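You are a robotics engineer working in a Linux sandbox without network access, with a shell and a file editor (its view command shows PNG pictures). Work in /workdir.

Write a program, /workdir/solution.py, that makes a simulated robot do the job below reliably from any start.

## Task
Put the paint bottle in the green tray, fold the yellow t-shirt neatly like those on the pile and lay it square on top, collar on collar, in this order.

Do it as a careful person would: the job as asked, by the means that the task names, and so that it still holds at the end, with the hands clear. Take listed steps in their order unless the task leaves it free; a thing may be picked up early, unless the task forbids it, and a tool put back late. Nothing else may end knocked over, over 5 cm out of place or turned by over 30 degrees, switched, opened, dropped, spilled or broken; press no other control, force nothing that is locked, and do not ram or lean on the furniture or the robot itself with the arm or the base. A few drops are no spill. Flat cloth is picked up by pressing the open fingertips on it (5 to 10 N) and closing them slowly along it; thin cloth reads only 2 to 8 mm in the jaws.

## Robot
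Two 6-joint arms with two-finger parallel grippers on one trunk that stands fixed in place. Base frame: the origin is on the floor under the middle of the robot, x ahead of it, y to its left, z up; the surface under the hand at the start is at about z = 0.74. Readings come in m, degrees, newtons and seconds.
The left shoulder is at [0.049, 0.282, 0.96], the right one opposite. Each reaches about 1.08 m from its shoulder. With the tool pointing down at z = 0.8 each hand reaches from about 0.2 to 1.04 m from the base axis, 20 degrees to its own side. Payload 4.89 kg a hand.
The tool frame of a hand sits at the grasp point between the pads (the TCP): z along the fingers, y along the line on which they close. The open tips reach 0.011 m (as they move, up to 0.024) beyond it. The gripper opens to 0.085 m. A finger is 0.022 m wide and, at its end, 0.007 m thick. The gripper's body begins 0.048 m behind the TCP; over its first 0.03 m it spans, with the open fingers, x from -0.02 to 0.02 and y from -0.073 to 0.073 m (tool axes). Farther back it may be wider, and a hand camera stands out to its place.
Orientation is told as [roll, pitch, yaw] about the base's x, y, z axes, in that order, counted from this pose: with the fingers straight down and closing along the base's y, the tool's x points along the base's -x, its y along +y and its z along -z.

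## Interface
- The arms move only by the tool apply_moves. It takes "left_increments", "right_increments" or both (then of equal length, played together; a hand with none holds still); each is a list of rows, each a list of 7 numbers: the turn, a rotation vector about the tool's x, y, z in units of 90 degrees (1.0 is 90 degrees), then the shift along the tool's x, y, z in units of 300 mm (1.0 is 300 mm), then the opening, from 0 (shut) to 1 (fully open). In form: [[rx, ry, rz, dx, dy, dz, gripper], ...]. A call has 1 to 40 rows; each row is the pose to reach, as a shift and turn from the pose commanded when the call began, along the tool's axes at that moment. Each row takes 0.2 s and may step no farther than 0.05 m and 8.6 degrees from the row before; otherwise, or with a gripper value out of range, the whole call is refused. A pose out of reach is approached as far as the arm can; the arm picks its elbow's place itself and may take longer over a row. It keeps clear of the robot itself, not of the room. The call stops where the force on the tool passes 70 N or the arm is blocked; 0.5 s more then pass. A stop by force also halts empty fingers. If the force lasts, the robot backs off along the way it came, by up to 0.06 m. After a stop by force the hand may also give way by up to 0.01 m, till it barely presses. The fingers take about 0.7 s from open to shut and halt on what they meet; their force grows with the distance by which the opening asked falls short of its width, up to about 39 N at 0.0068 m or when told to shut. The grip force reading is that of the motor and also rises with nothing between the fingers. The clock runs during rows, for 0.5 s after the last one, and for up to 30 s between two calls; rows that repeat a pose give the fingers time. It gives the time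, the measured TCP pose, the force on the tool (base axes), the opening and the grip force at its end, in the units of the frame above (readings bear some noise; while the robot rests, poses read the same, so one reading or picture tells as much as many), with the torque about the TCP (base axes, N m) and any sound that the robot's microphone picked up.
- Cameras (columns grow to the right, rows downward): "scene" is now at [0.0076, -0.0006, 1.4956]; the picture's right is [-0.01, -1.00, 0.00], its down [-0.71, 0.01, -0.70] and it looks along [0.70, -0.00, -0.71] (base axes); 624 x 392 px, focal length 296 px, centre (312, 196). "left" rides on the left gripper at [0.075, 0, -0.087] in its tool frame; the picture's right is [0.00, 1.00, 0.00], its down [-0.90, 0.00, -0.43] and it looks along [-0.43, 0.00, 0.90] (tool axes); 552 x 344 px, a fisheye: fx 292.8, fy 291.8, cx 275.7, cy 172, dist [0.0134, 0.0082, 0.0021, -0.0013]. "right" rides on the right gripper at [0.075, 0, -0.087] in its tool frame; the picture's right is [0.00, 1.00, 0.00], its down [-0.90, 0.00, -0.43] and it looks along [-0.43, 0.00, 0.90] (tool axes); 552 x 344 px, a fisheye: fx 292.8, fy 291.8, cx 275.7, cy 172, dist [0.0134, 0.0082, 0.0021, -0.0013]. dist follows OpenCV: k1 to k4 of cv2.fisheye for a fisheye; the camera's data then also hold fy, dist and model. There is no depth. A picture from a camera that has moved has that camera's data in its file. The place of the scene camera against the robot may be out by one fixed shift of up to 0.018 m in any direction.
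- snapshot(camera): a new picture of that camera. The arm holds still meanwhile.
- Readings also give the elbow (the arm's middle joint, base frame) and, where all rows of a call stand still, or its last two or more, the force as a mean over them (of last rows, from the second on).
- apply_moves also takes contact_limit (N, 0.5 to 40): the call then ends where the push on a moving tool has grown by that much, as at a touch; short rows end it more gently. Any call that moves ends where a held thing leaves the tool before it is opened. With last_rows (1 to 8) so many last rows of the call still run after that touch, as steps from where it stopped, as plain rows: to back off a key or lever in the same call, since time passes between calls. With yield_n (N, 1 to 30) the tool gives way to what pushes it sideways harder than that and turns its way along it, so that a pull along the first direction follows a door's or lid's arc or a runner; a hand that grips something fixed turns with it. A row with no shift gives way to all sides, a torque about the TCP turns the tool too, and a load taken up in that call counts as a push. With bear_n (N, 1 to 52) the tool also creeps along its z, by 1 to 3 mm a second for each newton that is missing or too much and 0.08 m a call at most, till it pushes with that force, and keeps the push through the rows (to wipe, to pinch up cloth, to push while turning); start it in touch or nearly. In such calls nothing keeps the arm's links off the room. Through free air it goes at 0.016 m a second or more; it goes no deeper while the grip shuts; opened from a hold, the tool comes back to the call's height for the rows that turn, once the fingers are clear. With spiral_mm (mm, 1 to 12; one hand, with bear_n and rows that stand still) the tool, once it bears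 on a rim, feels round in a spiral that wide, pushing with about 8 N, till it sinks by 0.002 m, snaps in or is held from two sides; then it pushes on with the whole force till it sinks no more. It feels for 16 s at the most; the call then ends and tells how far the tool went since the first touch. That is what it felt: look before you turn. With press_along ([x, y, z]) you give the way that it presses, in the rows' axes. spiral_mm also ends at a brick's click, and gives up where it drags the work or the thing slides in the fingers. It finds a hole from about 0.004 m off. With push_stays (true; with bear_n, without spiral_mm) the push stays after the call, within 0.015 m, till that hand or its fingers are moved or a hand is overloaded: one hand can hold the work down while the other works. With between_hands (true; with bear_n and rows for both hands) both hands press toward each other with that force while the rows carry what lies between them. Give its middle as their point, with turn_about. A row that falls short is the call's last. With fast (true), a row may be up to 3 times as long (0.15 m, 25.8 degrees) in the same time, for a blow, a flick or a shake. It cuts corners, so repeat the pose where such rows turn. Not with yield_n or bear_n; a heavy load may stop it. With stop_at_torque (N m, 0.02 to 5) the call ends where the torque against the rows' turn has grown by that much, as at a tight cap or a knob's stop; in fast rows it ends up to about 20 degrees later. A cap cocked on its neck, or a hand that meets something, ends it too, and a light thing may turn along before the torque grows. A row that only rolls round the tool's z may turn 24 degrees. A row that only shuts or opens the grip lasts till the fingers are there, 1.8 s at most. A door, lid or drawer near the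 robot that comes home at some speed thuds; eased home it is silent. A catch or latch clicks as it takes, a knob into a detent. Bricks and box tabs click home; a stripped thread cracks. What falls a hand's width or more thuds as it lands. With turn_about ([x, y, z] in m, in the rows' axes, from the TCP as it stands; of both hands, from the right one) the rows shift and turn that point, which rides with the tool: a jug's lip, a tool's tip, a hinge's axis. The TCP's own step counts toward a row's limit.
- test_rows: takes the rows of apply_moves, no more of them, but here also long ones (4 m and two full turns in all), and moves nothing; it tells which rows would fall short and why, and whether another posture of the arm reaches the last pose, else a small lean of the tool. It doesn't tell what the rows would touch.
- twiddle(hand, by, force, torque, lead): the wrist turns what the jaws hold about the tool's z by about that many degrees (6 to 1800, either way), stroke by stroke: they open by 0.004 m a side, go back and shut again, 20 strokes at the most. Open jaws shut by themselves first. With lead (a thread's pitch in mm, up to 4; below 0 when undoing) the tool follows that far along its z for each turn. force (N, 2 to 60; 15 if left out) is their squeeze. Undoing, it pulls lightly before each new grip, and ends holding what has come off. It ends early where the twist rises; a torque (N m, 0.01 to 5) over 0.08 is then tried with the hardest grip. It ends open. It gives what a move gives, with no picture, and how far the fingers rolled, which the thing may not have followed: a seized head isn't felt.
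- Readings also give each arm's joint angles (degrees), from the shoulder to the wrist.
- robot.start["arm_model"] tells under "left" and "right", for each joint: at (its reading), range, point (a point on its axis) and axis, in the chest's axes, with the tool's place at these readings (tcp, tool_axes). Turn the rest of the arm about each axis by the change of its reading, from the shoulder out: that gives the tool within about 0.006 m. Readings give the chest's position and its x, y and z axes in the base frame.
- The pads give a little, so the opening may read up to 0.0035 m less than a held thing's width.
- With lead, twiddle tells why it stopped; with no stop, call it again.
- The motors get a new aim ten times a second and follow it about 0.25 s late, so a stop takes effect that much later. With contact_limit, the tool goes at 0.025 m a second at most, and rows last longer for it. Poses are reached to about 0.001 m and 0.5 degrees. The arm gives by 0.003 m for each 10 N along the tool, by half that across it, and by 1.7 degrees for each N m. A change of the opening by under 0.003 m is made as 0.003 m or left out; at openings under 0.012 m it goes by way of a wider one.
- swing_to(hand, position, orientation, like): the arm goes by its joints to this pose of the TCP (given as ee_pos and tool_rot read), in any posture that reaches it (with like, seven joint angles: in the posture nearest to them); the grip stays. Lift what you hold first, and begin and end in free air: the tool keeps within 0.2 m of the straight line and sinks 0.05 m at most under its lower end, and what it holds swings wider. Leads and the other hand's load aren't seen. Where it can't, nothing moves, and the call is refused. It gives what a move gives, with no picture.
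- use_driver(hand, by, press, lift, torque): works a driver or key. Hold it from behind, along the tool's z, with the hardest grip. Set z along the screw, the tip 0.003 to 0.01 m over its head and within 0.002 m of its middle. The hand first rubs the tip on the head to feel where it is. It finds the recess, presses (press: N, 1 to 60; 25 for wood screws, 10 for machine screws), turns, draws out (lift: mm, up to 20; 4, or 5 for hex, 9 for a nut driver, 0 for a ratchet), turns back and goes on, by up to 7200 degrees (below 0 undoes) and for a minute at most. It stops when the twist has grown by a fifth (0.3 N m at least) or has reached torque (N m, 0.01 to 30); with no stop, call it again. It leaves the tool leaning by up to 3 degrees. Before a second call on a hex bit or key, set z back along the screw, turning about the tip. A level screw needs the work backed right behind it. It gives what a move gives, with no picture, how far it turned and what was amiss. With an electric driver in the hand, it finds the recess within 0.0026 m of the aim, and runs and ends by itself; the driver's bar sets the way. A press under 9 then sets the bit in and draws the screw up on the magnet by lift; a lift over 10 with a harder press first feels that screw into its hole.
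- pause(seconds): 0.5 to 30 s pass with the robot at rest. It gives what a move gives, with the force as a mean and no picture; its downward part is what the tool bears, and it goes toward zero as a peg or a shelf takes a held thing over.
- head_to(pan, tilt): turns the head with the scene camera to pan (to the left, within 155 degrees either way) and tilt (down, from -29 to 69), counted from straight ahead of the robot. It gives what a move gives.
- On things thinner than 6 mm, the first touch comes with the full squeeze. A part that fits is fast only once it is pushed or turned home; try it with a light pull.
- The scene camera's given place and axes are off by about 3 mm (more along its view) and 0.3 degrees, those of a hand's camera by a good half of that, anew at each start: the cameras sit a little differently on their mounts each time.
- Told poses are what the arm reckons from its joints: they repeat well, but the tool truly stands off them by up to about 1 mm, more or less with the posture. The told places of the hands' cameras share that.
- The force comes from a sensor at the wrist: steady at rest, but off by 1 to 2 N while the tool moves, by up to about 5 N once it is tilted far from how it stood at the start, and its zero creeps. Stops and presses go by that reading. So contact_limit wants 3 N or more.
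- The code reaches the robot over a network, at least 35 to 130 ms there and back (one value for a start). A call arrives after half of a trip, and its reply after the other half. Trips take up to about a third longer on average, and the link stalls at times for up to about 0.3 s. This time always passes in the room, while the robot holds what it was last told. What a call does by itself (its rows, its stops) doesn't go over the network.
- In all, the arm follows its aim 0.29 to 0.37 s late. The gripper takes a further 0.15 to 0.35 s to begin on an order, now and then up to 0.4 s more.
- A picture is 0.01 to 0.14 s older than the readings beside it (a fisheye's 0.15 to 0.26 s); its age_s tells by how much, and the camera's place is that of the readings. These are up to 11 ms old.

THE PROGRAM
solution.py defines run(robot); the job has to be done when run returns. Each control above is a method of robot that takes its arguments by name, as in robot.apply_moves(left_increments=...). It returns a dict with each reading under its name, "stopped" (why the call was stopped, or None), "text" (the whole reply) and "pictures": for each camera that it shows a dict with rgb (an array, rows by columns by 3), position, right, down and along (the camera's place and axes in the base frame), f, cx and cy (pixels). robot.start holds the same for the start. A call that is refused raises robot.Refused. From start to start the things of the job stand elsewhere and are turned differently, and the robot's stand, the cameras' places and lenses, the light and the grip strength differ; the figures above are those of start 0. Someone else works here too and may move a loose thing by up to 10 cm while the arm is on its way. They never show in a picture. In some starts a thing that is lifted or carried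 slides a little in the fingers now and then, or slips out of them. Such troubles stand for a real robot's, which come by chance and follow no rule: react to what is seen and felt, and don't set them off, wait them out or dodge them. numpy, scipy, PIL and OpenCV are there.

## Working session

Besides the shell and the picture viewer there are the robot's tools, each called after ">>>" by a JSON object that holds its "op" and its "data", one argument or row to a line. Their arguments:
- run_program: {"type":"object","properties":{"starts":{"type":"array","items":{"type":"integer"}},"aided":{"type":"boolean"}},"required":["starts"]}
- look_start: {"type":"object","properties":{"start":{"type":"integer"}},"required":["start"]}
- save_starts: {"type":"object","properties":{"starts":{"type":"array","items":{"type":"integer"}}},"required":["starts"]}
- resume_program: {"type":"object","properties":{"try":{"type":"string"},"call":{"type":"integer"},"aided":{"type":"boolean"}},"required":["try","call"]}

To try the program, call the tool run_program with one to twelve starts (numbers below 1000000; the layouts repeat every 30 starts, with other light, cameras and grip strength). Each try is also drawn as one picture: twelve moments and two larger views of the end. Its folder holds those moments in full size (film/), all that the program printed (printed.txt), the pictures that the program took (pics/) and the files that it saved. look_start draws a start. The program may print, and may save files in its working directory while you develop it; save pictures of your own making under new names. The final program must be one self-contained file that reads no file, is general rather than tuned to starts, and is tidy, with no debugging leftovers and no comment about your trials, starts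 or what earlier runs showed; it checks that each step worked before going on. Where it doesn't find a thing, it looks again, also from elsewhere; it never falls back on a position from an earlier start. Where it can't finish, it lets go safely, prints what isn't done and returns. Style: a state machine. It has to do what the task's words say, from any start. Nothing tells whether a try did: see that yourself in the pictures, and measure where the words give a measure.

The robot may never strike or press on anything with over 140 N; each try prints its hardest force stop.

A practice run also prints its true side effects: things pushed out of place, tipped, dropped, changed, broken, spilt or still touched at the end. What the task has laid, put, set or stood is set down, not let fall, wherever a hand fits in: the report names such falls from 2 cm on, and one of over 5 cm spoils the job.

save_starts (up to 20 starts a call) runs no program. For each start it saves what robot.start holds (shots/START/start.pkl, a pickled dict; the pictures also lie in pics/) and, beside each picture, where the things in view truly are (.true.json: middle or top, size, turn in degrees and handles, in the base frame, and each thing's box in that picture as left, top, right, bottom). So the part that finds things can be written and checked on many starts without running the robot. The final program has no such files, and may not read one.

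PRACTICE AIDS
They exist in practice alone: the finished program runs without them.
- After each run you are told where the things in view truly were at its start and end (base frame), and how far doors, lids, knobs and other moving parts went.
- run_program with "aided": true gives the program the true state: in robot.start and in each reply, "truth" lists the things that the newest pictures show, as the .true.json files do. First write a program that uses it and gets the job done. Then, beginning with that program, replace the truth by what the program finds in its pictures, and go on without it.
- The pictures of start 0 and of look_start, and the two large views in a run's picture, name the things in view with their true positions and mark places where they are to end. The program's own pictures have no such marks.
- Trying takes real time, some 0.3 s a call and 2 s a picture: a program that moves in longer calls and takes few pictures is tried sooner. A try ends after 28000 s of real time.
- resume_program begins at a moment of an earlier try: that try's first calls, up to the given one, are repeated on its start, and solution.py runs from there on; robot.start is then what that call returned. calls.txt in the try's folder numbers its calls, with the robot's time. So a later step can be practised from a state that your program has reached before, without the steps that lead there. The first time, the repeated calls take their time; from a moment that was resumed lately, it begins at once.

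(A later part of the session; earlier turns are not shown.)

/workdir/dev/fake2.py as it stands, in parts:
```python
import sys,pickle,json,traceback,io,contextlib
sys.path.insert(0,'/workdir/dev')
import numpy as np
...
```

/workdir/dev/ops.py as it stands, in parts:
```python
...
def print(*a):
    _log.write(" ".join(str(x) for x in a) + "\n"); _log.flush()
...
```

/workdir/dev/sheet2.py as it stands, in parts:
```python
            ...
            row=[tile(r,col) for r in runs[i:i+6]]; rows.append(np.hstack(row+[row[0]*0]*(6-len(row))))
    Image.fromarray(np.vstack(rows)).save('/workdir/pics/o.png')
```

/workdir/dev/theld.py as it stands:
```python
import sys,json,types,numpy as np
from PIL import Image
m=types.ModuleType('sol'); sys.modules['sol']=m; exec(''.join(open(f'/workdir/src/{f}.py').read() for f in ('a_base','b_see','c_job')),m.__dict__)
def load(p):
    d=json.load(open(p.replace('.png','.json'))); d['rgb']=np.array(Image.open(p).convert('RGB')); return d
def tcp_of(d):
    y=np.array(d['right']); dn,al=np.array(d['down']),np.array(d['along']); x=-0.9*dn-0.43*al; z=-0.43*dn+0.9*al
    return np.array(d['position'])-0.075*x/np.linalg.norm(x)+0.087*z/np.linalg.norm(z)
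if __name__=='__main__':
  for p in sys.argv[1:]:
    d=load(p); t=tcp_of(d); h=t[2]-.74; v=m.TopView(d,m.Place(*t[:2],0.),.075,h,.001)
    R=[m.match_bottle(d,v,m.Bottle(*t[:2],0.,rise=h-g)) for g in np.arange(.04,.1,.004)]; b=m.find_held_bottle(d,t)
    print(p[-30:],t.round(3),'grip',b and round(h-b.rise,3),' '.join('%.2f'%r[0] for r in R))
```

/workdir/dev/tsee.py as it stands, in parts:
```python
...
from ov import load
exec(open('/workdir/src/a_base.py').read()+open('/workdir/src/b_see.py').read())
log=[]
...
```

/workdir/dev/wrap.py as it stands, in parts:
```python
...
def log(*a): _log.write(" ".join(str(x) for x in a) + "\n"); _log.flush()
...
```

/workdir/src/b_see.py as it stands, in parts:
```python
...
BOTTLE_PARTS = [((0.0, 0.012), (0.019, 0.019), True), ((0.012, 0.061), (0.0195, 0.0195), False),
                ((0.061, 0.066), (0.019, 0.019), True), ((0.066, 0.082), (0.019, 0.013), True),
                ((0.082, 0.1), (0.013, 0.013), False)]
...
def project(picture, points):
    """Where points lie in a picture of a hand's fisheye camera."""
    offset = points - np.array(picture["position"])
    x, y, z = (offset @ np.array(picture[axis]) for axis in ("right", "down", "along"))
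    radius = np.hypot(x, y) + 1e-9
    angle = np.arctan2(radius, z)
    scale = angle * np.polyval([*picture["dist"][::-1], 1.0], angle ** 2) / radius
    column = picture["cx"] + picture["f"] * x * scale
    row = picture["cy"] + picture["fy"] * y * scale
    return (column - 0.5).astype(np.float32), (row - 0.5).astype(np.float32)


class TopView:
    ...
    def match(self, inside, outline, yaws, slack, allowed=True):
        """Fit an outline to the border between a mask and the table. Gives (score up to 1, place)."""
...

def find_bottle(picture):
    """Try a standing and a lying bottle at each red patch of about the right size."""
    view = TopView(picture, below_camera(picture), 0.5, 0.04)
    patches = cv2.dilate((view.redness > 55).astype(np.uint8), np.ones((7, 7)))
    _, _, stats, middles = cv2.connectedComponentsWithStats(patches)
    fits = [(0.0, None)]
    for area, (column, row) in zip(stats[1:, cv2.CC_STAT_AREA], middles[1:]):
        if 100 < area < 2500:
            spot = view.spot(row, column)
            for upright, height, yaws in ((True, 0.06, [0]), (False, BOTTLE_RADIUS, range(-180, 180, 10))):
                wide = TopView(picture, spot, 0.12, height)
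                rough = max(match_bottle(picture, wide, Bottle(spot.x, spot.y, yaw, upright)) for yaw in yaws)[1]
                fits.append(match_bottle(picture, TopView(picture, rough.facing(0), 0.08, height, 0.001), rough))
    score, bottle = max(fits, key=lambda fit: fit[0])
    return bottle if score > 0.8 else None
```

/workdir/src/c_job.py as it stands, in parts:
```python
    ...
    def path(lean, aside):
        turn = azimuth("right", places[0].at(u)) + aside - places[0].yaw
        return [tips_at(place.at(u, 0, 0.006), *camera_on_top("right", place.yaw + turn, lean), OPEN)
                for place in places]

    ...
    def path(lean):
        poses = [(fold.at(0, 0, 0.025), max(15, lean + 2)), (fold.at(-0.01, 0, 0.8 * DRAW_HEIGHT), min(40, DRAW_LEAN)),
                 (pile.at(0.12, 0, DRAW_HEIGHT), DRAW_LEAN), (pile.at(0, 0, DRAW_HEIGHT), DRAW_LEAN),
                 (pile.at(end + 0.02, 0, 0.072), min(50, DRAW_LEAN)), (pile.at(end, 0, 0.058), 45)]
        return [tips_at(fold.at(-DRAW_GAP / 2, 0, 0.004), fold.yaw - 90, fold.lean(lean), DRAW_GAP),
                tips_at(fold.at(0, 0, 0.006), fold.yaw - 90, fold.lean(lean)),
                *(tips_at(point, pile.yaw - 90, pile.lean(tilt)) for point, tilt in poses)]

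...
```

>>> {"op": "run_program", "data": {
  "starts": [2686,1504,2701,2702,2703,2704,2705,2706,2707,2708,2709,2710],
  "aided": true
}}

```text
start 2686: the program ran to its end; ended at 91 s after 47 calls; force stops 0; side effects: none; picture: runs/024_start2686/film.png
truly, at the start (base frame, m): paint bottle middle [0.693, -0.184, 0.79], turned -54.0 degrees; green tray inside top [0.878, 0.316, 0.744], turned -89.0 degrees; yellow t-shirt middle [0.849, 0.025, 0.742], its own corners (two of the hem, then the upper outer ends) [[0.667, 0.159, 0.742], [0.666, -0.11, 0.745], [0.936, -0.185, 0.743], [0.937, 0.234, 0.743]], the middle of its top edge [1.01, 0.025, 0.742], 100% lying open; green tray middle [0.878, 0.316, 0.75], turned -89.0 degrees; folded yellow t-shirt middle [0.865, -0.351, 0.77], turned -82.0 degrees; folded yellow t-shirt middle [0.863, -0.344, 0.75], turned -85.0 degrees
truly, at the end (base frame, m): paint bottle middle [0.885, 0.32, 0.794], turned -20.0 degrees; green tray inside top [0.878, 0.316, 0.744], turned -89.0 degrees; yellow t-shirt middle [0.849, 0.025, 0.742], its own corners (two of the hem, then the upper outer ends) [[0.667, 0.159, 0.742], [0.666, -0.11, 0.745], [0.936, -0.185, 0.743], [0.937, 0.234, 0.743]], the middle of its top edge [1.01, 0.025, 0.742], 100% lying open; folded yellow t-shirt middle [0.865, -0.351, 0.77], turned -82.0 degrees; long wall middle [0.683, -0.83, 0.762], turned 90.0 degrees; folded yellow t-shirt middle [0.863, -0.344, 0.75], turned -85.0 degrees; paint pot strip middle [0.81, 0.75, 0.748], turned -12.0 degrees; long wall middle [0.735, -0.83, 0.762], turned -90.0 degrees
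Done.

start 1504: the program ran to its end; ended at 82 s after 41 calls; force stops 0; side effects: none; picture: runs/024_start1504/film.png
truly, at the start (base frame, m): paint bottle middle [0.827, -0.309, 0.79], turned -105.0 degrees; green tray inside top [0.765, 0.2, 0.744], turned -85.0 degrees; yellow t-shirt middle [0.849, -0.075, 0.742], its own corners (two of the hem, then the upper outer ends) [[0.666, 0.059, 0.742], [0.666, -0.21, 0.745], [0.936, -0.285, 0.743], [0.937, 0.134, 0.743]], the middle of its top edge [1.01, -0.075, 0.742], 100% lying open; folded yellow t-shirt middle [0.808, -0.48, 0.77], turned -92.0 degrees; folded yellow t-shirt middle [0.804, -0.48, 0.75], turned -95.0 degrees; green tray middle [0.765, 0.2, 0.75], turned -85.0 degrees
truly, at the end (base frame, m): paint bottle middle [0.765, 0.2, 0.794], turned -70.0 degrees; green tray inside top [0.765, 0.2, 0.744], turned -85.0 degrees; yellow t-shirt middle [0.849, -0.075, 0.742], its own corners (two of the hem, then the upper outer ends) [[0.666, 0.059, 0.742], [0.666, -0.21, 0.745], [0.936, -0.285, 0.743], [0.937, 0.134, 0.743]], the middle of its top edge [1.01, -0.075, 0.742], 100% lying open; folded yellow t-shirt middle [0.808, -0.48, 0.77], turned -92.0 degrees; folded yellow t-shirt middle [0.804, -0.48, 0.75], turned -95.0 degrees; paint pot strip middle [0.81, 0.65, 0.748], turned -12.0 degrees; green tray middle [0.765, 0.2, 0.75], turned -85.0 degrees
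Done.

start 2701: the program ran to its end; ended at 136 s after 60 calls; force stops 0; side effects: none; picture: runs/024_start2701/film.png
truly, at the start (base frame, m): paint bottle middle [0.717, -0.269, 0.79], turned -60.0 degrees; green tray inside top [0.71, 0.182, 0.744], turned -100.0 degrees; yellow t-shirt middle [0.799, -0.075, 0.742], its own corners (two of the hem, then the upper outer ends) [[0.616, 0.06, 0.742], [0.616, -0.21, 0.745], [0.886, -0.285, 0.743], [0.887, 0.134, 0.743]], the middle of its top edge [0.96, -0.075, 0.742], 100% lying open; green tray middle [0.71, 0.182, 0.75], turned -100.0 degrees; folded yellow t-shirt middle [0.722, -0.497, 0.77], turned -94.0 degrees; folded yellow t-shirt middle [0.719, -0.498, 0.75], turned -97.0 degrees
truly, at the end (base frame, m): paint bottle middle [0.72, 0.18, 0.794], turned -104.0 degrees; green tray inside top [0.71, 0.182, 0.744], turned -100.0 degrees; yellow t-shirt middle [0.799, -0.075, 0.742], its own corners (two of the hem, then the upper outer ends) [[0.616, 0.06, 0.742], [0.616, -0.21, 0.745], [0.886, -0.285, 0.743], [0.887, 0.134, 0.743]], the middle of its top edge [0.96, -0.075, 0.742], 100% lying open; folded yellow t-shirt middle [0.722, -0.497, 0.77], turned -94.0 degrees; folded yellow t-shirt middle [0.719, -0.498, 0.75], turned -97.0 degrees; paint pot strip middle [0.76, 0.65, 0.748], turned -12.0 degrees; green tray middle [0.71, 0.182, 0.75], turned -100.0 degrees
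Trying again: staged topple
Done.

start 2702: the program ran to its end; ended at 82 s after 38 calls; force stops 0; side effects: paint bottle was let fall 3 cm into its place; picture: runs/024_start2702/film.png
truly, at the start (base frame, m): paint bottle middle [0.867, -0.293, 0.79], turned -91.0 degrees; green tray inside top [0.799, 0.205, 0.744], turned -95.0 degrees; yellow t-shirt middle [0.849, -0.075, 0.742], its own corners (two of the hem, then the upper outer ends) [[0.666, 0.059, 0.742], [0.666, -0.21, 0.745], [0.936, -0.285, 0.743], [0.937, 0.134, 0.743]], the middle of its top edge [1.01, -0.075, 0.742], 100% lying open; green tray middle [0.799, 0.205, 0.75], turned -95.0 degrees; folded yellow t-shirt middle [0.779, -0.481, 0.77], turned -88.0 degrees; folded yellow t-shirt middle [0.776, -0.478, 0.75], turned -90.0 degrees
truly, at the end (base frame, m): paint bottle middle [0.892, -0.071, 0.761], turned -54.0 degrees; green tray inside top [0.799, 0.205, 0.744], turned -95.0 degrees; yellow t-shirt middle [0.849, -0.075, 0.742], its own corners (two of the hem, then the upper outer ends) [[0.667, 0.059, 0.742], [0.667, -0.21, 0.745], [0.936, -0.284, 0.743], [0.937, 0.134, 0.743]], the middle of its top edge [1.01, -0.075, 0.742], 100% lying open; folded yellow t-shirt middle [0.779, -0.481, 0.77], turned -88.0 degrees; folded yellow t-shirt middle [0.776, -0.478, 0.75], turned -90.0 degrees; paint pot strip middle [0.81, 0.65, 0.748], turned -12.0 degrees
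Trying again: staged topple
Giving up: the paint bottle is out of reach
Not done: put the paint bottle in the tray; fold the t-shirt; lay the t-shirt on the pile

start 2703: the program ran to its end; ended at 143 s after 67 calls; force stops 0; side effects: none; picture: runs/024_start2703/film.png
truly, at the start (base frame, m): paint bottle middle [0.737, -0.242, 0.79], turned -66.0 degrees; green tray inside top [0.759, 0.196, 0.744], turned -87.0 degrees; yellow t-shirt middle [0.849, -0.025, 0.742], its own corners (two of the hem, then the upper outer ends) [[0.667, 0.109, 0.742], [0.666, -0.16, 0.745], [0.936, -0.235, 0.743], [0.937, 0.184, 0.743]], the middle of its top edge [1.01, -0.025, 0.742], 100% lying open; green tray middle [0.759, 0.196, 0.75], turned -87.0 degrees
truly, at the end (base frame, m): paint bottle middle [0.766, 0.208, 0.794], turned 167.0 degrees; green tray inside top [0.759, 0.196, 0.744], turned -87.0 degrees; yellow t-shirt middle [0.849, -0.025, 0.742], its own corners (two of the hem, then the upper outer ends) [[0.667, 0.108, 0.742], [0.667, -0.158, 0.744], [0.936, -0.235, 0.743], [0.937, 0.184, 0.743]], the middle of its top edge [1.01, -0.025, 0.742], 100% lying open; folded yellow t-shirt middle [0.824, -0.451, 0.77], turned -93.0 degrees; folded yellow t-shirt middle [0.82, -0.451, 0.75], turned -96.0 degrees; paint pot strip middle [0.81, 0.7, 0.748], turned -12.0 degrees; green tray middle [0.759, 0.196, 0.75], turned -87.0 degrees
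Trying again: staged topple
Done.

start 2704: the program ran to its end; ended at 127 s after 56 calls; force stops 0; side effects: none; picture: runs/024_start2704/film.png
truly, at the start (base frame, m): paint bottle middle [0.827, -0.309, 0.79], turned -105.0 degrees; green tray inside top [0.765, 0.2, 0.744], turned -85.0 degrees; yellow t-shirt middle [0.849, -0.075, 0.742], its own corners (two of the hem, then the upper outer ends) [[0.666, 0.059, 0.742], [0.666, -0.21, 0.745], [0.936, -0.285, 0.743], [0.937, 0.134, 0.743]], the middle of its top edge [1.01, -0.075, 0.742], 100% lying open; green tray middle [0.765, 0.2, 0.75], turned -85.0 degrees
truly, at the end (base frame, m): paint bottle middle [0.761, 0.203, 0.794], turned -66.0 degrees; green tray inside top [0.765, 0.2, 0.744], turned -85.0 degrees; yellow t-shirt middle [0.849, -0.075, 0.742], its own corners (two of the hem, then the upper outer ends) [[0.666, 0.059, 0.742], [0.666, -0.21, 0.745], [0.936, -0.285, 0.743], [0.937, 0.134, 0.743]], the middle of its top edge [1.01, -0.075, 0.742], 100% lying open; folded yellow t-shirt middle [0.808, -0.48, 0.77], turned -92.0 degrees; folded yellow t-shirt middle [0.804, -0.48, 0.75], turned -95.0 degrees; paint pot strip middle [0.81, 0.65, 0.748], turned -12.0 degrees; green tray middle [0.765, 0.2, 0.75], turned -85.0 degrees
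Trying again: staged topple
Done.

start 2705: the program ran to its end; ended at 137 s after 59 calls; force stops 0; side effects: none; picture: runs/024_start2705/film.png
truly, at the start (base frame, m): paint bottle middle [0.809, -0.27, 0.79], turned -75.0 degrees; green tray inside top [0.81, 0.201, 0.744], turned -117.0 degrees; yellow t-shirt middle [0.899, -0.075, 0.742], its own corners (two of the hem, then the upper outer ends) [[0.716, 0.059, 0.742], [0.716, -0.21, 0.745], [0.986, -0.285, 0.743], [0.987, 0.134, 0.743]], the middle of its top edge [1.06, -0.075, 0.742], 100% lying open; folded yellow t-shirt middle [0.822, -0.492, 0.77], turned -89.0 degrees; green tray middle [0.81, 0.201, 0.75], turned -117.0 degrees; folded yellow t-shirt middle [0.818, -0.489, 0.75], turned -91.0 degrees
truly, at the end (base frame, m): paint bottle middle [0.818, 0.2, 0.794], turned -23.0 degrees; green tray inside top [0.81, 0.201, 0.744], turned -117.0 degrees; yellow t-shirt middle [0.899, -0.075, 0.742], its own corners (two of the hem, then the upper outer ends) [[0.716, 0.059, 0.742], [0.716, -0.21, 0.745], [0.986, -0.285, 0.743], [0.987, 0.134, 0.743]], the middle of its top edge [1.06, -0.075, 0.742], 100% lying open; folded yellow t-shirt middle [0.822, -0.492, 0.77], turned -89.0 degrees; folded yellow t-shirt middle [0.818, -0.489, 0.75], turned -91.0 degrees; paint pot strip middle [0.86, 0.65, 0.748], turned -12.0 degrees
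Trying again: staged topple
Done.

start 2706: the program ran to its end; ended at 119 s after 55 calls; force stops 0; side effects: paint bottle was let fall 5 cm into its place; picture: runs/024_start2706/film.png
truly, at the start (base frame, m): paint bottle middle [0.686, -0.191, 0.79], turned -74.0 degrees; green tray inside top [0.751, 0.177, 0.744], turned -91.0 degrees; yellow t-shirt middle [0.849, -0.025, 0.742], its own corners (two of the hem, then the upper outer ends) [[0.667, 0.109, 0.742], [0.666, -0.16, 0.745], [0.936, -0.235, 0.743], [0.937, 0.184, 0.743]], the middle of its top edge [1.01, -0.025, 0.742], 100% lying open; folded yellow t-shirt middle [0.815, -0.416, 0.77], turned -100.0 degrees; green tray middle [0.751, 0.177, 0.75], turned -91.0 degrees; folded yellow t-shirt middle [0.812, -0.42, 0.75], turned -102.0 degrees
truly, at the end (base frame, m): paint bottle middle [0.804, 0.172, 0.763], turned 178.0 degrees; green tray inside top [0.751, 0.175, 0.744], turned -92.0 degrees; yellow t-shirt middle [0.849, -0.025, 0.742], its own corners (two of the hem, then the upper outer ends) [[0.667, 0.109, 0.742], [0.666, -0.16, 0.745], [0.936, -0.235, 0.743], [0.937, 0.184, 0.743]], the middle of its top edge [1.01, -0.025, 0.742], 100% lying open; folded yellow t-shirt middle [0.815, -0.416, 0.77], turned -100.0 degrees; folded yellow t-shirt middle [0.812, -0.42, 0.75], turned -102.0 degrees; paint pot strip middle [0.81, 0.7, 0.748], turned -12.0 degrees
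Trying again: staged topple
Giving up: no paint bottle was found
Not done: put the paint bottle in the tray; fold the t-shirt; lay the t-shirt on the pile

start 2707: the program ran to its end; ended at 81 s after 36 calls; force stops 0; side effects: paint bottle was let fall 4 cm into its place; picture: runs/024_start2707/film.png
truly, at the start (base frame, m): paint bottle middle [0.629, -0.188, 0.79], turned -81.0 degrees; green tray inside top [0.684, 0.273, 0.744], turned -89.0 degrees; yellow t-shirt middle [0.799, 0.025, 0.742], its own corners (two of the hem, then the upper outer ends) [[0.617, 0.16, 0.742], [0.616, -0.11, 0.745], [0.886, -0.185, 0.743], [0.887, 0.234, 0.743]], the middle of its top edge [0.96, 0.025, 0.742], 100% lying open; green tray middle [0.684, 0.273, 0.75], turned -89.0 degrees; folded yellow t-shirt middle [0.725, -0.348, 0.77], turned -84.0 degrees; folded yellow t-shirt middle [0.723, -0.343, 0.75], turned -87.0 degrees
truly, at the end (base frame, m): paint bottle middle [0.682, 0.271, 0.794], turned -46.0 degrees; green tray inside top [0.684, 0.273, 0.744], turned -89.0 degrees; yellow t-shirt middle [0.799, 0.025, 0.742], its own corners (two of the hem, then the upper outer ends) [[0.617, 0.16, 0.742], [0.616, -0.11, 0.745], [0.886, -0.185, 0.743], [0.887, 0.234, 0.743]], the middle of its top edge [0.96, 0.025, 0.742], 100% lying open; folded yellow t-shirt middle [0.725, -0.348, 0.77], turned -84.0 degrees; folded yellow t-shirt middle [0.723, -0.343, 0.75], turned -87.0 degrees; green tray middle [0.684, 0.273, 0.75], turned -89.0 degrees; paint pot strip middle [0.76, 0.75, 0.748], turned -12.0 degrees; long wall middle [0.633, -0.83, 0.762], turned 90.0 degrees; long wall middle [0.685, -0.83, 0.762], turned -90.0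 degrees
Trying again: staged drop
Done.

start 2708: the program ran to its end; ended at 185 s after 82 calls; force stops 0; side effects: paint bottle was let fall 4 cm into its place; picture: runs/024_start2708/film.png
truly, at the start (base frame, m): paint bottle middle [0.714, -0.198, 0.79], turned -109.0 degrees; green tray inside top [0.753, 0.282, 0.744], turned -95.0 degrees; yellow t-shirt middle [0.849, 0.025, 0.742], its own corners (two of the hem, then the upper outer ends) [[0.666, 0.16, 0.742], [0.667, -0.109, 0.745], [0.936, -0.184, 0.743], [0.936, 0.234, 0.743]], the middle of its top edge [1.01, 0.025, 0.742], 100% lying open; green tray middle [0.753, 0.282, 0.75], turned -95.0 degrees
truly, at the end (base frame, m): paint bottle middle [0.76, 0.264, 0.794], turned -112.0 degrees; green tray inside top [0.762, 0.264, 0.744], turned -88.0 degrees; yellow t-shirt middle [0.849, 0.025, 0.742], its own corners (two of the hem, then the upper outer ends) [[0.666, 0.16, 0.742], [0.667, -0.109, 0.745], [0.936, -0.184, 0.743], [0.936, 0.234, 0.743]], the middle of its top edge [1.01, 0.025, 0.742], 100% lying open; folded yellow t-shirt middle [0.833, -0.369, 0.77], turned -70.0 degrees; folded yellow t-shirt middle [0.829, -0.362, 0.75], turned -73.0 degrees; green tray middle [0.762, 0.264, 0.75], turned -88.0 degrees; long wall middle [0.683, -0.83, 0.762], turned 90.0 degrees; paint pot strip middle [0.81, 0.75, 0.748], turned -12.0 degrees; long wall middle [0.735, -0.83, 0.762], turned -90.0 degrees
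Trying again: staged drop
Done.

start 2709: the program ran to its end; ended at 117 s after 54 calls; force stops 0; side effects: none; picture: runs/024_start2709/film.png
truly, at the start (base frame, m): paint bottle middle [0.742, -0.162, 0.79], turned -79.0 degrees; green tray inside top [0.726, 0.25, 0.744], turned -88.0 degrees; yellow t-shirt middle [0.849, 0.025, 0.742], its own corners (two of the hem, then the upper outer ends) [[0.667, 0.159, 0.742], [0.666, -0.11, 0.745], [0.936, -0.185, 0.743], [0.937, 0.234, 0.743]], the middle of its top edge [1.01, 0.025, 0.742], 100% lying open; green tray middle [0.726, 0.25, 0.75], turned -88.0 degrees; folded yellow t-shirt middle [0.814, -0.375, 0.77], turned -100.0 degrees; folded yellow t-shirt middle [0.811, -0.379, 0.75], turned -103.0 degrees
truly, at the end (base frame, m): paint bottle middle [0.726, 0.247, 0.794], turned -47.0 degrees; green tray inside top [0.726, 0.25, 0.744], turned -88.0 degrees; yellow t-shirt middle [0.849, 0.025, 0.742], its own corners (two of the hem, then the upper outer ends) [[0.667, 0.159, 0.742], [0.666, -0.11, 0.745], [0.936, -0.185, 0.743], [0.937, 0.234, 0.743]], the middle of its top edge [1.01, 0.025, 0.742], 100% lying open; folded yellow t-shirt middle [0.814, -0.375, 0.77], turned -100.0 degrees; folded yellow t-shirt middle [0.811, -0.379, 0.75], turned -103.0 degrees; green tray middle [0.726, 0.25, 0.75], turned -88.0 degrees; long wall middle [0.683, -0.83, 0.762], turned 90.0 degrees; paint pot strip middle [0.81, 0.75, 0.748], turned -12.0 degrees; long wall middle [0.735, -0.83, 0.762], turned -90.0 degrees
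Trying again: staged fling
Done.

start 2710: the program ran to its end; ended at 116 s after 52 calls; force stops 0; side effects: none; picture: runs/024_start2710/film.png
truly, at the start (base frame, m): paint bottle middle [0.688, -0.32, 0.79], turned -109.0 degrees; green tray inside top [0.739, 0.147, 0.744], turned -95.0 degrees; yellow t-shirt middle [0.849, -0.125, 0.742], its own corners (two of the hem, then the upper outer ends) [[0.666, 0.01, 0.742], [0.667, -0.259, 0.745], [0.936, -0.334, 0.743], [0.936, 0.084, 0.743]], the middle of its top edge [1.01, -0.125, 0.742], 100% lying open; green tray middle [0.739, 0.147, 0.75], turned -95.0 degrees
truly, at the end (base frame, m): paint bottle middle [0.738, 0.153, 0.794], turned -69.0 degrees; green tray inside top [0.739, 0.147, 0.744], turned -95.0 degrees; yellow t-shirt middle [0.849, -0.125, 0.742], its own corners (two of the hem, then the upper outer ends) [[0.666, 0.01, 0.742], [0.667, -0.259, 0.745], [0.937, -0.334, 0.743], [0.937, 0.084, 0.743]], the middle of its top edge [1.01, -0.125, 0.742], 100% lying open; paint pot strip middle [0.81, 0.6, 0.748], turned -12.0 degrees; folded yellow t-shirt middle [0.857, -0.515, 0.77], turned -113.0 degrees; folded yellow t-shirt middle [0.854, -0.515, 0.75], turned -115.0 degrees
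Trying again: staged fling
Done.
```

```bash
cd /workdir
for n in 2686 1504 2708; do echo == $n; cut -c1-215 runs/024_start$n/log.txt | sed 's/move_bottle>//; s/stopped in row/ST/; s/the commanded pose now lies on the row.s line, as far along as the tool got//; s/the force on the tool changed by as much as was asked//' | sed -n 2,24p; done; tail -5 runs/024_start2702/log.txt | cut -c1-200
```

```text
== 2686
SEE 36.4 (66 s) 2 paint bottle x=0.6955 y=-0.182 yaw=0.0 upright=1.0 TRUE [{'centre': [0.693, -0.184, 0.79], 'yaw': -54.0, 'tilt': 0, 'size': [0.038, 0.038, 0.1]}] 
  mv 50.6 grip_bottle None | l [0.6953, -0.1821, 0.7892] [0.3, 44.7, 130.4] F[-0.8, 1.4, 1.6] g0.0707 
  mv 52.8 grip_bottle>carry>carry None | l [0.6952, -0.1821, 0.7892] [0.2, 44.7, 130.4] F[-0.7, 1.6, 2.0] g0.0372 
   T [{'centre': [0.695, -0.183, 0.79], 'yaw': -54.0, 'tilt': 0, 'size': [0.038, 0.038, 0.1]}]
  mv 54.3 carry>carry None | l [0.6953, -0.1824, 0.8496] [0.2, 44.7, 130.4] F[-0.6, 1.2, 0.0] g0.0372 
   T [{'centre': [0.696, -0.183, 0.85], 'yaw': -54.0, 'tilt': 0, 'size': [0.038, 0.038, 0.1]}]
  mv 55.3 carry>carry None | l [0.6953, -0.1824, 0.8496] [0.2, 44.7, 130.4] F[-0.4, 0.8, 0.0] g0.0372 
   T [{'centre': [0.696, -0.183, 0.85], 'yaw': -54.0, 'tilt': 0, 'size': [0.038, 0.038, 0.1]}]
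  mv 57.2 carry_over_tray>carry_over_tray>carry_to>carry>carry None | l [0.742, -0.0591, 0.8496] [0.1, 44.8, 139.1] F[-0.4, 0.7, 0.0] g0.0372 
   T [{'centre': [0.742, -0.06, 0.85], 'yaw': -45.0, 'tilt': 0, 'size': [0.038, 0.038, 0.1]}]
  mv 59.1 carry_over_tray>carry_over_tray>carry_to>carry>carry None | l [0.787, 0.0642, 0.8492] [0.3, 44.8, 148.6] F[-0.8, 1.3, 0.0] g0.0372 
   T [{'centre': [0.787, 0.064, 0.85], 'yaw': -36.0, 'tilt': 0, 'size': [0.038, 0.038, 0.1]}]
  mv 60.9 carry_over_tray>carry_over_tray>carry_to>carry>carry None | l [0.8327, 0.1878, 0.8489] [0.1, 44.7, 158.0] F[-0.3, 0.2, -0.2] g0.0372 
   T [{'centre': [0.833, 0.188, 0.847], 'yaw': -30.0, 'tilt': 1, 'size': [0.038, 0.038, 0.1]}]
  mv 64.3 carry_over_tray>carry_over_tray>carry_to>carry>carry None | l [0.8831, 0.3201, 0.8504] [0.1, 45.1, 167.3] F[-0.1, 1.7, -0.7] g0.0372 
   T [{'centre': [0.883, 0.32, 0.849], 'yaw': -20.0, 'tilt': 1, 'size': [0.038, 0.038, 0.1]}]
  mv 68.2 set_down ST 16 (left hand): ;  | l [0.8836, 0.3204, 0
  mv 70.7 set_down None | l [0.8346, 0.3314, 0.8446] [0.1, 45.1, 167.3] F[0.3, 0.8, 0.1] g0.07 
SEE 74.5 (150 s) 3 tray x=0.8786 y=0.3193 yaw=0.8766 TRUE [{'centre': [0.878, 0.316, 0.75], 'yaw': -89.0, 'tilt': 0, 'size': [0.11, 0.15, 0.02]}] 
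SEE 77.6 (157 s) 4 paint bottle x=0.8866 y=0.3216 yaw=0.0 upright=1.0 TRUE [{'centre': [0.885, 0.32, 0.794], 'yaw': -20.0, 'tilt': 0, 'size': [0.038, 0.038, 0.1]}] 
SEE 86.4 (171 s) 5 flat t-shirt x=0.845 y=0.0271 yaw=0.2573 TRUE [{'centre': [0.849, 0.025, 0.742], 'own_corners': [[0.667, 0.159, 0.742], [0.666, -0.11, 0.745], [0.936, -0.185, 0.743], [0.937, 0.234, 0.743]], 'neck
END real 178.3292179107666
== 1504
SEE 27.5 (46 s) 2 paint bottle x=0.8228 y=-0.3089 yaw=0.0 upright=1.0 TRUE [{'centre': [0.827, -0.309, 0.79], 'yaw': -105.0, 'tilt': 0, 'size': [0.038, 0.038, 0.1]}] 
  mv 36.6 grip_bottle None | r [0.823, -0.3081, 0.7903] [0.2, 44.8, -166.7] F[1.6, 0.3, -1.7] g0.0703 
  mv 38.2 grip_bottle>carry>carry None | r [0.8228, -0.3083, 0.7906] [-0.2, 45.3, -166.7] F[1.9, 1.5, -0.2] g0.0372 
   T [{'centre': [0.826, -0.307, 0.79], 'yaw': -105.0, 'tilt': 0, 'size': [0.038, 0.038, 0.1]}]
  mv 39.6 carry>carry None | r [0.8229, -0.3085, 0.85] [-0.1, 45.2, -166.6] F[2.0, 0.9, -3.4] g0.0372 
   T [{'centre': [0.827, -0.308, 0.85], 'yaw': -105.0, 'tilt': 0, 'size': [0.038, 0.038, 0.1]}]
  mv 40.6 carry>carry None | r [0.823, -0.3084, 0.85] [-0.1, 45.2, -166.6] F[1.8, 0.8, -3.3] g0.0372 
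   T [{'centre': [0.827, -0.308, 0.849], 'yaw': -105.0, 'tilt': 0, 'size': [0.038, 0.038, 0.1]}]
  mv 42.4 carry_over_tray>carry_over_tray>carry_to>carry>carry None | r [0.809, -0.1846, 0.8502] [0.2, 45.1, -157.1] F[2.0, 0.4, -3.7] g0.0372 
   T [{'centre': [0.813, -0.184, 0.85], 'yaw': -95.0, 'tilt': 0, 'size': [0.038, 0.038, 0.1]}]
  mv 44.2 carry_over_tray>carry_over_tray>carry_to>carry>carry None | r [0.7949, -0.0608, 0.85] [-0.1, 45.5, -148.4] F[2.0, 0.2, -3.3] g0.0372 
   T [{'centre': [0.798, -0.059, 0.85], 'yaw': -86.0, 'tilt': 0, 'size': [0.038, 0.038, 0.1]}]
  mv 46.0 carry_over_tray>carry_over_tray>carry_to>carry>carry None | r [0.7814, 0.0622, 0.8508] [0.0, 45.1, -140.1] F[2.0, -0.4, -3.2] g0.0372 
   T [{'centre': [0.784, 0.064, 0.85], 'yaw': -78.0, 'tilt': 0, 'size': [0.038, 0.038, 0.1]}]
  mv 49.4 carry_over_tray>carry_over_tray>carry_to>carry>carry None | r [0.7621, 0.1976, 0.8498] [-0.2, 45.1, -132.1] F[2.9, -1.0, -3.1] g0.0372 
   T [{'centre': [0.765, 0.2, 0.849], 'yaw': -70.0, 'tilt': 0, 'size': [0.038, 0.038, 0.1]}]
  mv 53.4 set_down ST 16 (right hand): ;  | r [0.7629, 0.1978, 
  mv 55.9 set_down None | r [0.7293, 0.1609, 0.8428] [-0.2, 45.2, -132.2] F[2.4, 0.5, -2.4] g0.0703 
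SEE 65.3 (125 s) 3 tray x=0.7672 y=0.2001 yaw=4.0805 TRUE [{'centre': [0.765, 0.2, 0.75], 'yaw': -85.0, 'tilt': 0, 'size': [0.11, 0.15, 0.02]}] 
SEE 68.4 (131 s) 4 paint bottle x=0.7663 y=0.2005 yaw=0.0 upright=1.0 TRUE [{'centre': [0.765, 0.2, 0.794], 'yaw': -70.0, 'tilt': 0, 'size': [0.038, 0.038, 0.1]}] 
SEE 77.0 (145 s) 5 flat t-shirt x=0.8394 y=-0.0763 yaw=-0.0572 TRUE [{'centre': [0.849, -0.075, 0.742], 'own_corners': [[0.666, 0.059, 0.742], [0.666, -0.21, 0.745], [0.936, -0.285, 0.743], [0.937, 0.134, 0.743]], '
END real 150.86416673660278
== 2708
SEE 27.7 (47 s) 2 paint bottle x=0.716 y=-0.1991 yaw=0.0 upright=1.0 TRUE [{'centre': [0.714, -0.198, 0.79], 'yaw': -109.0, 'tilt': 0, 'size': [0.038, 0.038, 0.1]}] 
  mv 37.1 grip_bottle None | r [0.7164, -0.1987, 0.7906] [0.0, 45.3, -157.4] F[1.1, -1.2, 0.2] g0.07 
  mv 39.3 grip_bottle>carry>carry None | r [0.7163, -0.1987, 0.7909] [0.0, 45.3, -157.3] F[1.2, -1.2, 0.4] g0.0372 
  mv 40.6 carry>carry None | r [0.7163, -0.1987, 0.8507] [0.0, 45.3, -157.4] F[1.1, -1.3, -1.5] g0.0372 
  mv 41.6 carry>carry None | r [0.7164, -0.1987, 0.8506] [0.0, 45.3, -157.3] F[0.9, -1.4, -1.8] g0.0372 
  mv 43.4 carry_over_tray>carry_to>carry>carry None | r [0.7247, -0.0781, 0.8507] [-0.3, 45.1, -148.2] F[0.2, -1.1, -1.9] g0.0372 
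  mv 45.1 carry_over_tray>carry_to>carry>carry None | r [0.7338, 0.0425, 0.8501] [0.0, 45.1, -139.8] F[1.0, -1.0, -0.8] g0.0372 
  mv 46.9 carry_over_tray>carry_to>carry>carry None | r [0.7417, 0.1628, 0.8508] [-0.2, 45.1, -133.0] F[0.7, -0.7, -0.5] g0.0372 
  mv 48.7 carry_over_tray>carry_to>carry>carry None | r [0.7501, 0.2833, 0.8517] [0.0, 45.3, -126.9] F[0.8, 0.1, -0.1] g0.0372 
  mv 50.1 carry_over_tray None | r [0.7503, 0.2831, 0.8516] [0.0, 45.3, -126.9] F[1.0, 0.0, 0.7] g0.06 
  mv 51.6 let_go None | l [0.5495, 0.4991, 0.9995] [-0.2, -0.1, 60.2] F[0.5, 0.1, 0.0] g0.0852 | r [0.7502, 0.2831, 0.8515] [0.0, 45.3, -126.9] F[1.0, 0.0, 0.6] g0.06 
  mv 52.8 let_go None | l [0.5496, 0.4992, 0.9993] [-0.2, -0.1, 60.2] F[0.2, 0.0, -0.6] g0.0852 | r [0.7509, 0.2836, 0.9287] [0.0, 45.2, -127.0] F[1.2, 0.2, 0.2] g0.06 
SEE 62.5 (107 s) 3 tray x=0.7523 y=0.2841 yaw=175.4874 TRUE [{'centre': [0.753, 0.282, 0.75], 'yaw': -95.0, 'tilt': 0, 'size': [0.11, 0.15, 0.02]}] 
SEE 68.9 (119 s) 4 paint bottle x=0.7954 y=0.3084 yaw=20.0 upright=0.0 TRUE [{'centre': [0.794, 0.307, 0.768], 'yaw': -70.0, 'tilt': 83, 'size': [0.038, 0.038, 0.1]}] 
  mv 88.0 grip_bottle None | l [0.7957, 0.3084, 0.771] [-0.2, -25.0, -159.9] F[0.5, 0.9, 0.1] g0.0704 
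  mv 90.4 grip_bottle>carry>carry None | l [0.7961, 0.3091, 0.7738] [-0.2, -25.0, -160.1] F[1.7, 0.9, 6.5] g0.0372 
  mv 91.6 carry>carry None | l [0.7955, 0.3089, 0.8308] [-0.1, -25.0, -160.1] F[0.2, 0.3, -1.2] g0.0372 
  mv 104.3 carry>carry None | l [0.7955, 0.3087, 0.85] [-0.5, 64.9, 166.3] F[1.5, -1.1, -1.7] g0.0372 
  mv 105.3 carry_over_tray>carry_over_tray>carry_to>carry>carry None | l [0.7955, 0.3086, 0.8501] [-0.6, 64.9, 166.1] F[1.5, -1.1, -1.6] g0.0372 
  mv 108.2 carry_over_tray>carry_over_tray>carry_to>carry>carry None | l [0.7524, 0.2841, 0.8501] [0.8, 65.1, 165.7] F[1.6, -0.8, -1.9] g0.0372 
  mv 111.6 set_down ST 14 (left hand): ;  | l [0.7526, 0.284, 0
  mv 114.0 set_down None | l [0.6915, 0.3006, 0.8319] [0.6, 65.2, 165.7] F[1.7, -1.0, -1.1] g0.07 
SEE 118.3 (206 s) 5 tray x=0.7614 y=0.2631 yaw=2.36 TRUE [{'centre': [0.762, 0.264, 0.75], 'yaw': -88.0, 'tilt': 0, 'size': [0.11, 0.15, 0.02]}] 
SEE 59.8 (118 s) 3 tray x=0.7971 y=0.2045 yaw=175.5172 TRUE [{'centre': [0.799, 0.205, 0.75], 'yaw': -95.0, 'tilt': 0, 'size': [0.11, 0.15, 0.02]}] 
SEE 74.9 (144 s) 4 paint bottle x=0.8922 y=-0.0673 yaw=40.0 upright=0.0 TRUE [{'centre': [0.892, -0.071, 0.761], 'yaw': -54.0, 'tilt': 91, 'size': [0.038, 0.038, 0.1]}] 
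  mv 76.6 let_go None | l [0.5502, 0.5, 0.9995] [0.0, 0.1, 60.1] F[0.6, -0.3, 0.2] g0.0852 | r [0.8492, -0.0922, 0.9367] [0.1, 15.0, -150.1] F[0.4, 0.0, 0.4] g0.0847 
  mv 77.5 let_go None | l [0.5503, 0.5, 0.9995] [0.0, 0.1, 60.1] F[0.6, 0.2, 0.6] g0.0852 | r [0.8492, -0.0922, 0.9367] [0.1, 15.0, -150.1] F[0.3, -0.3, 0.8] g0.0847 
END real 153.20032739639282
```

```bash
cd /workdir; ls runs/024_start2706/pics | grep png | tr '\n' ' '; cat > /tmp/b.py <<'E'
import sys; sys.path.insert(0,'/workdir/dev')
from theld import *
import inspect,glob
src=open('/workdir/src/b_see.py').read(); f=src[src.index('def find_bottle'):].replace('return bottle if score > 0.8 else None','return sorted(fits,key=lambda f:-f[0])[:3]').replace('def find_bottle','def fb'); exec(f,m.__dict__)
P=sorted(glob.glob('/workdir/runs/024_start2706/pics/0[3-9]*.png'))[:6]; I=[]
for p in P:
    d=load(p); print(p[-13:],np.round(d['position'],2),[(round(s,2),b and (round(b.x,3),round(b.y,3),b.yaw,b.upright)) for s,b in m.fb(d)]); I.append(d['rgb'])
Image.fromarray(np.hstack(I[:3])).save('/workdir/pics/o.png')
E
python3 /tmp/b.py; grep -n " 20[0-9]\.[0-9] s" runs/022_start2443/calls.txt
```

```text
000_left.png 000_right.png 000_scene.png 004_right.png 008_left.png 012_right.png 015_right.png 035_left.png 038_left.png 042_left.png 046_right.png 049_right.png 053_right.png 057_left.png 061_right.png 066_left.png /035_left.png [0.75 0.18 1.04] [(0.69, (np.float64(0.806), np.float64(0.173), 90, False)), (0.51, (np.float64(0.801), np.float64(0.178), 0, True)), (0.0, None)]
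/038_left.png [0.7  0.15 1.04] [(0.65, (np.float64(0.807), np.float64(0.173), 90, False)), (0.48, (np.float64(0.792), np.float64(0.175), 0, True)), (0.0, None)]
/042_left.png [0.72 0.23 1.11] [(0.7, (np.float64(0.806), np.float64(0.173), 90, False)), (0.61, (np.float64(0.754), np.float64(0.704), -30, False)), (0.6, (np.float64(0.755), np.float64(0.64), 0, True))]
046_right.png [0.64 0.07 1.11] [(0.62, (np.float64(0.869), np.float64(0.009), 0, True)), (0.58, (np.float64(0.902), np.float64(-0.0), 170, False)), (0.0, None)]
049_right.png [ 0.8  -0.1   1.11] [(0.77, (np.float64(0.804), np.float64(0.149), -90, False)), (0.67, (np.float64(0.914), np.float64(0.003), -140, False)), (0.64, (np.float64(0.807), np.float64(0.117), 0, True))]
053_right.png [ 0.8  -0.45  1.11] [(0.63, (np.float64(0.814), np.float64(-0.379), -180, False)), (0.57, (np.float64(0.794), np.float64(-0.373), 0, True)), (0.0, None)]
77:77 202.0 s apply_moves
78:78 203.0 s pause
79:79 203.1 s snapshot
80:80 205.6 s apply_moves
81:81 206.7 s pause
82:82 206.7 s snapshot
```

View /workdir/pics/o.png

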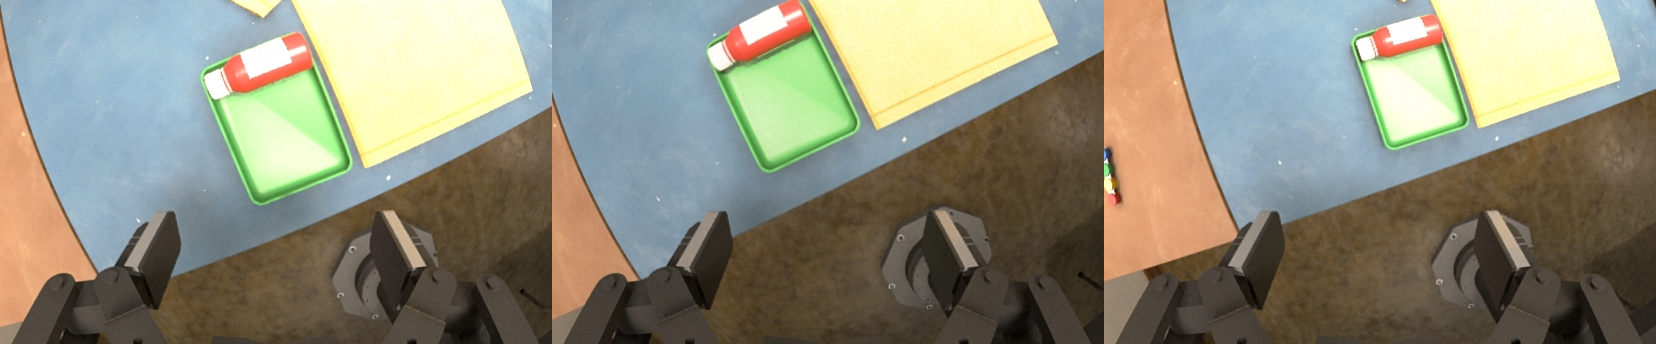

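```bash
cd /workdir; cat > /tmp/b.py <<'E'
import sys; sys.path.insert(0,'/workdir/dev')
from theld import *
import glob,pickle,re,ast
from multiprocessing import Pool
src=open('/workdir/src/b_see.py').read(); f=src[src.index('def find_bottle'):].replace('return bottle if score > 0.8 else None','return sorted(fits,key=lambda f:-f[0])').replace('def find_bottle','def fb'); exec(f,m.__dict__)
J=[]
for r in sorted(glob.glob('/workdir/runs/024_*')):
    for l in open(r+'/log.txt'):
        k=re.match(r'SEE \S+ \(\d+ s\) (\d+) (.+?) x=.*TRUE (\[.*\])',l)
        if k and k[2]=='paint bottle':
            t=ast.literal_eval(k[3])[0]
            if t['tilt']>20 or len(J)%3==0: J.append((r+'/v%02d_paintbottle.pkl'%int(k[1]),t))
for p in sorted(glob.glob('/workdir/runs/024_start2706/pics/0[3-9]*.png'))[:6]: J.append((p,dict(centre=[.804,.172],tilt=90)))
for p in sorted(glob.glob('/workdir/runs/023_start25*/pics/00[48]*.png')): J.append((p,None))
def job(a):
    p,t=a; d=load(p) if p.endswith('png') else pickle.load(open(p,'rb')); out=p[-34:]+' tilt %s '%(t and t['tilt'])
    for sh in (0,0.35,0.6,0.85):
        m.BOTTLE_PARTS[1]=((0.012, 0.061), (0.0195, 0.0195), sh); F=[f for f in m.fb(d) if f[1]]
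        if t is None: out+=' | '+' '.join('%.2f%s'%(s,'U' if b.upright else 'L') for s,b in F[:3]); continue
        near=[f for f in F if np.hypot(f[1].x-t['centre'][0],f[1].y-t['centre'][1])<.06]; far=[f for f in F if f not in near]
        out+=' | '+('%.2f%s e%d'%(near[0][0],'U' if near[0][1].upright else 'L',1000*np.hypot(near[0][1].x-t['centre'][0],near[0][1].y-t['centre'][1])) if near else '-')+(' f%.2f'%far[0][0] if far else '')
    return out
with Pool(4) as P:
    for o in P.imap(job,J): print(o)
E
python3 /tmp/b.py
```

```text
/024_start1504/v02_paintbottle.pkl tilt 0  | 0.91U e4 f0.65 | 0.91U e4 f0.63 | 0.91U e4 f0.59 | 0.90U e4 f0.55
/024_start2701/v04_paintbottle.pkl tilt 91  | 0.84L e3 f0.65 | 0.84L e3 f0.63 | 0.77L e3 f0.60 | 0.69L e2 f0.62
/024_start2702/v04_paintbottle.pkl tilt 91  | 0.88L e3 | 0.85L e3 | 0.76L e3 | 0.66L e18
/024_start2703/v02_paintbottle.pkl tilt 0  | 0.96U e2 f0.67 | 0.95U e2 f0.63 | 0.95U e2 f0.57 | 0.95U e2 f0.51
/024_start2703/v04_paintbottle.pkl tilt 91  | 0.65L e2 f0.58 | 0.80L e2 f0.53 | 0.82L e2 f0.46 | 0.79L e2 f0.38
/024_start2705/v04_paintbottle.pkl tilt 90  | 0.86L e3 f0.49 | 0.84L e3 f0.51 | 0.76L e3 f0.53 | 0.67L e3 f0.51
/024_start2705/v06_paintbottle.pkl tilt 0  | 0.91U e2 f0.43 | 0.90U e2 f0.46 | 0.89U e2 f0.49 | 0.88U e3 f0.49
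/024_start2708/v04_paintbottle.pkl tilt 83  | 0.86L e1 | 0.84L e1 | 0.76L e1 | 0.67L e1
ns/024_start2706/pics/035_left.png tilt 90  | 0.69L e1 | 0.78L e1 | 0.76L e1 | 0.72L e1
ns/024_start2706/pics/038_left.png tilt 90  | 0.65L e3 | 0.78L e2 | 0.78L e2 | 0.75L e2
ns/024_start2706/pics/042_left.png tilt 90  | 0.70L e2 f0.61 | 0.79L e1 f0.63 | 0.77L e1 f0.59 | 0.74L e1 f0.53
s/024_start2706/pics/046_right.png tilt 90  | - f0.62 | - f0.57 | - f0.51 | - f0.45
s/024_start2706/pics/049_right.png tilt 90  | 0.77L e23 f0.67 | 0.84L e24 f0.63 | 0.81L e24 f0.62 | 0.76L e25 f0.61
s/024_start2706/pics/053_right.png tilt 90  | - f0.63 | - f0.61 | - f0.62 | - f0.65
s/023_start2527/pics/004_right.png tilt None  | 0.86U 0.67U 0.64L | 0.92U 0.66U 0.62U | 0.92U 0.65U 0.63U | 0.89U 0.63U 0.63U
s/023_start2527/pics/008_right.png tilt None  | 0.91U 0.70L 0.63L | 0.92U 0.67L 0.67U | 0.87U 0.68U 0.61L | 0.80U 0.68U 0.62L
s/023_start2533/pics/004_right.png tilt None  | 0.96U 0.62U 0.61L | 0.94U 0.59L 0.59U | 0.90U 0.57U 0.53L | 0.84U 0.55U 0.48L
ns/023_start2533/pics/008_left.png tilt None  | 0.67L 0.65U | 0.64L 0.60U | 0.57L 0.52U | 0.49L 0.44U
s/023_start2566/pics/004_right.png tilt None  | 0.86U 0.65U 0.63L | 0.93U 0.62U 0.61U | 0.93U 0.60U 0.57U | 0.91U 0.59U 0.55L
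s/023_start2566/pics/008_right.png tilt None  | 0.94U 0.70L 0.64L | 0.90U 0.66L 0.64U | 0.83U 0.65U 0.59L | 0.74U 0.67U 0.54L
s/023_start2577/pics/004_right.png tilt None  | 0.94U 0.64L 0.63L | 0.92U 0.62U 0.62L | 0.87U 0.64U 0.56L | 0.80U 0.67U 0.50L
s/023_start2577/pics/008_right.png tilt None  | 0.59L 0.49U | 0.54L 0.46U | 0.46L 0.41U | 0.41L 0.36U
s/023_start2593/pics/004_right.png tilt None  | 0.95U 0.65U 0.61L | 0.94U 0.61U 0.59L | 0.89U 0.56U 0.53L | 0.83U 0.50U 0.48L
ns/023_start2593/pics/008_left.png tilt None  | 0.66L 0.63U | 0.61L 0.58U | 0.54L 0.51U | 0.48L 0.43U
```

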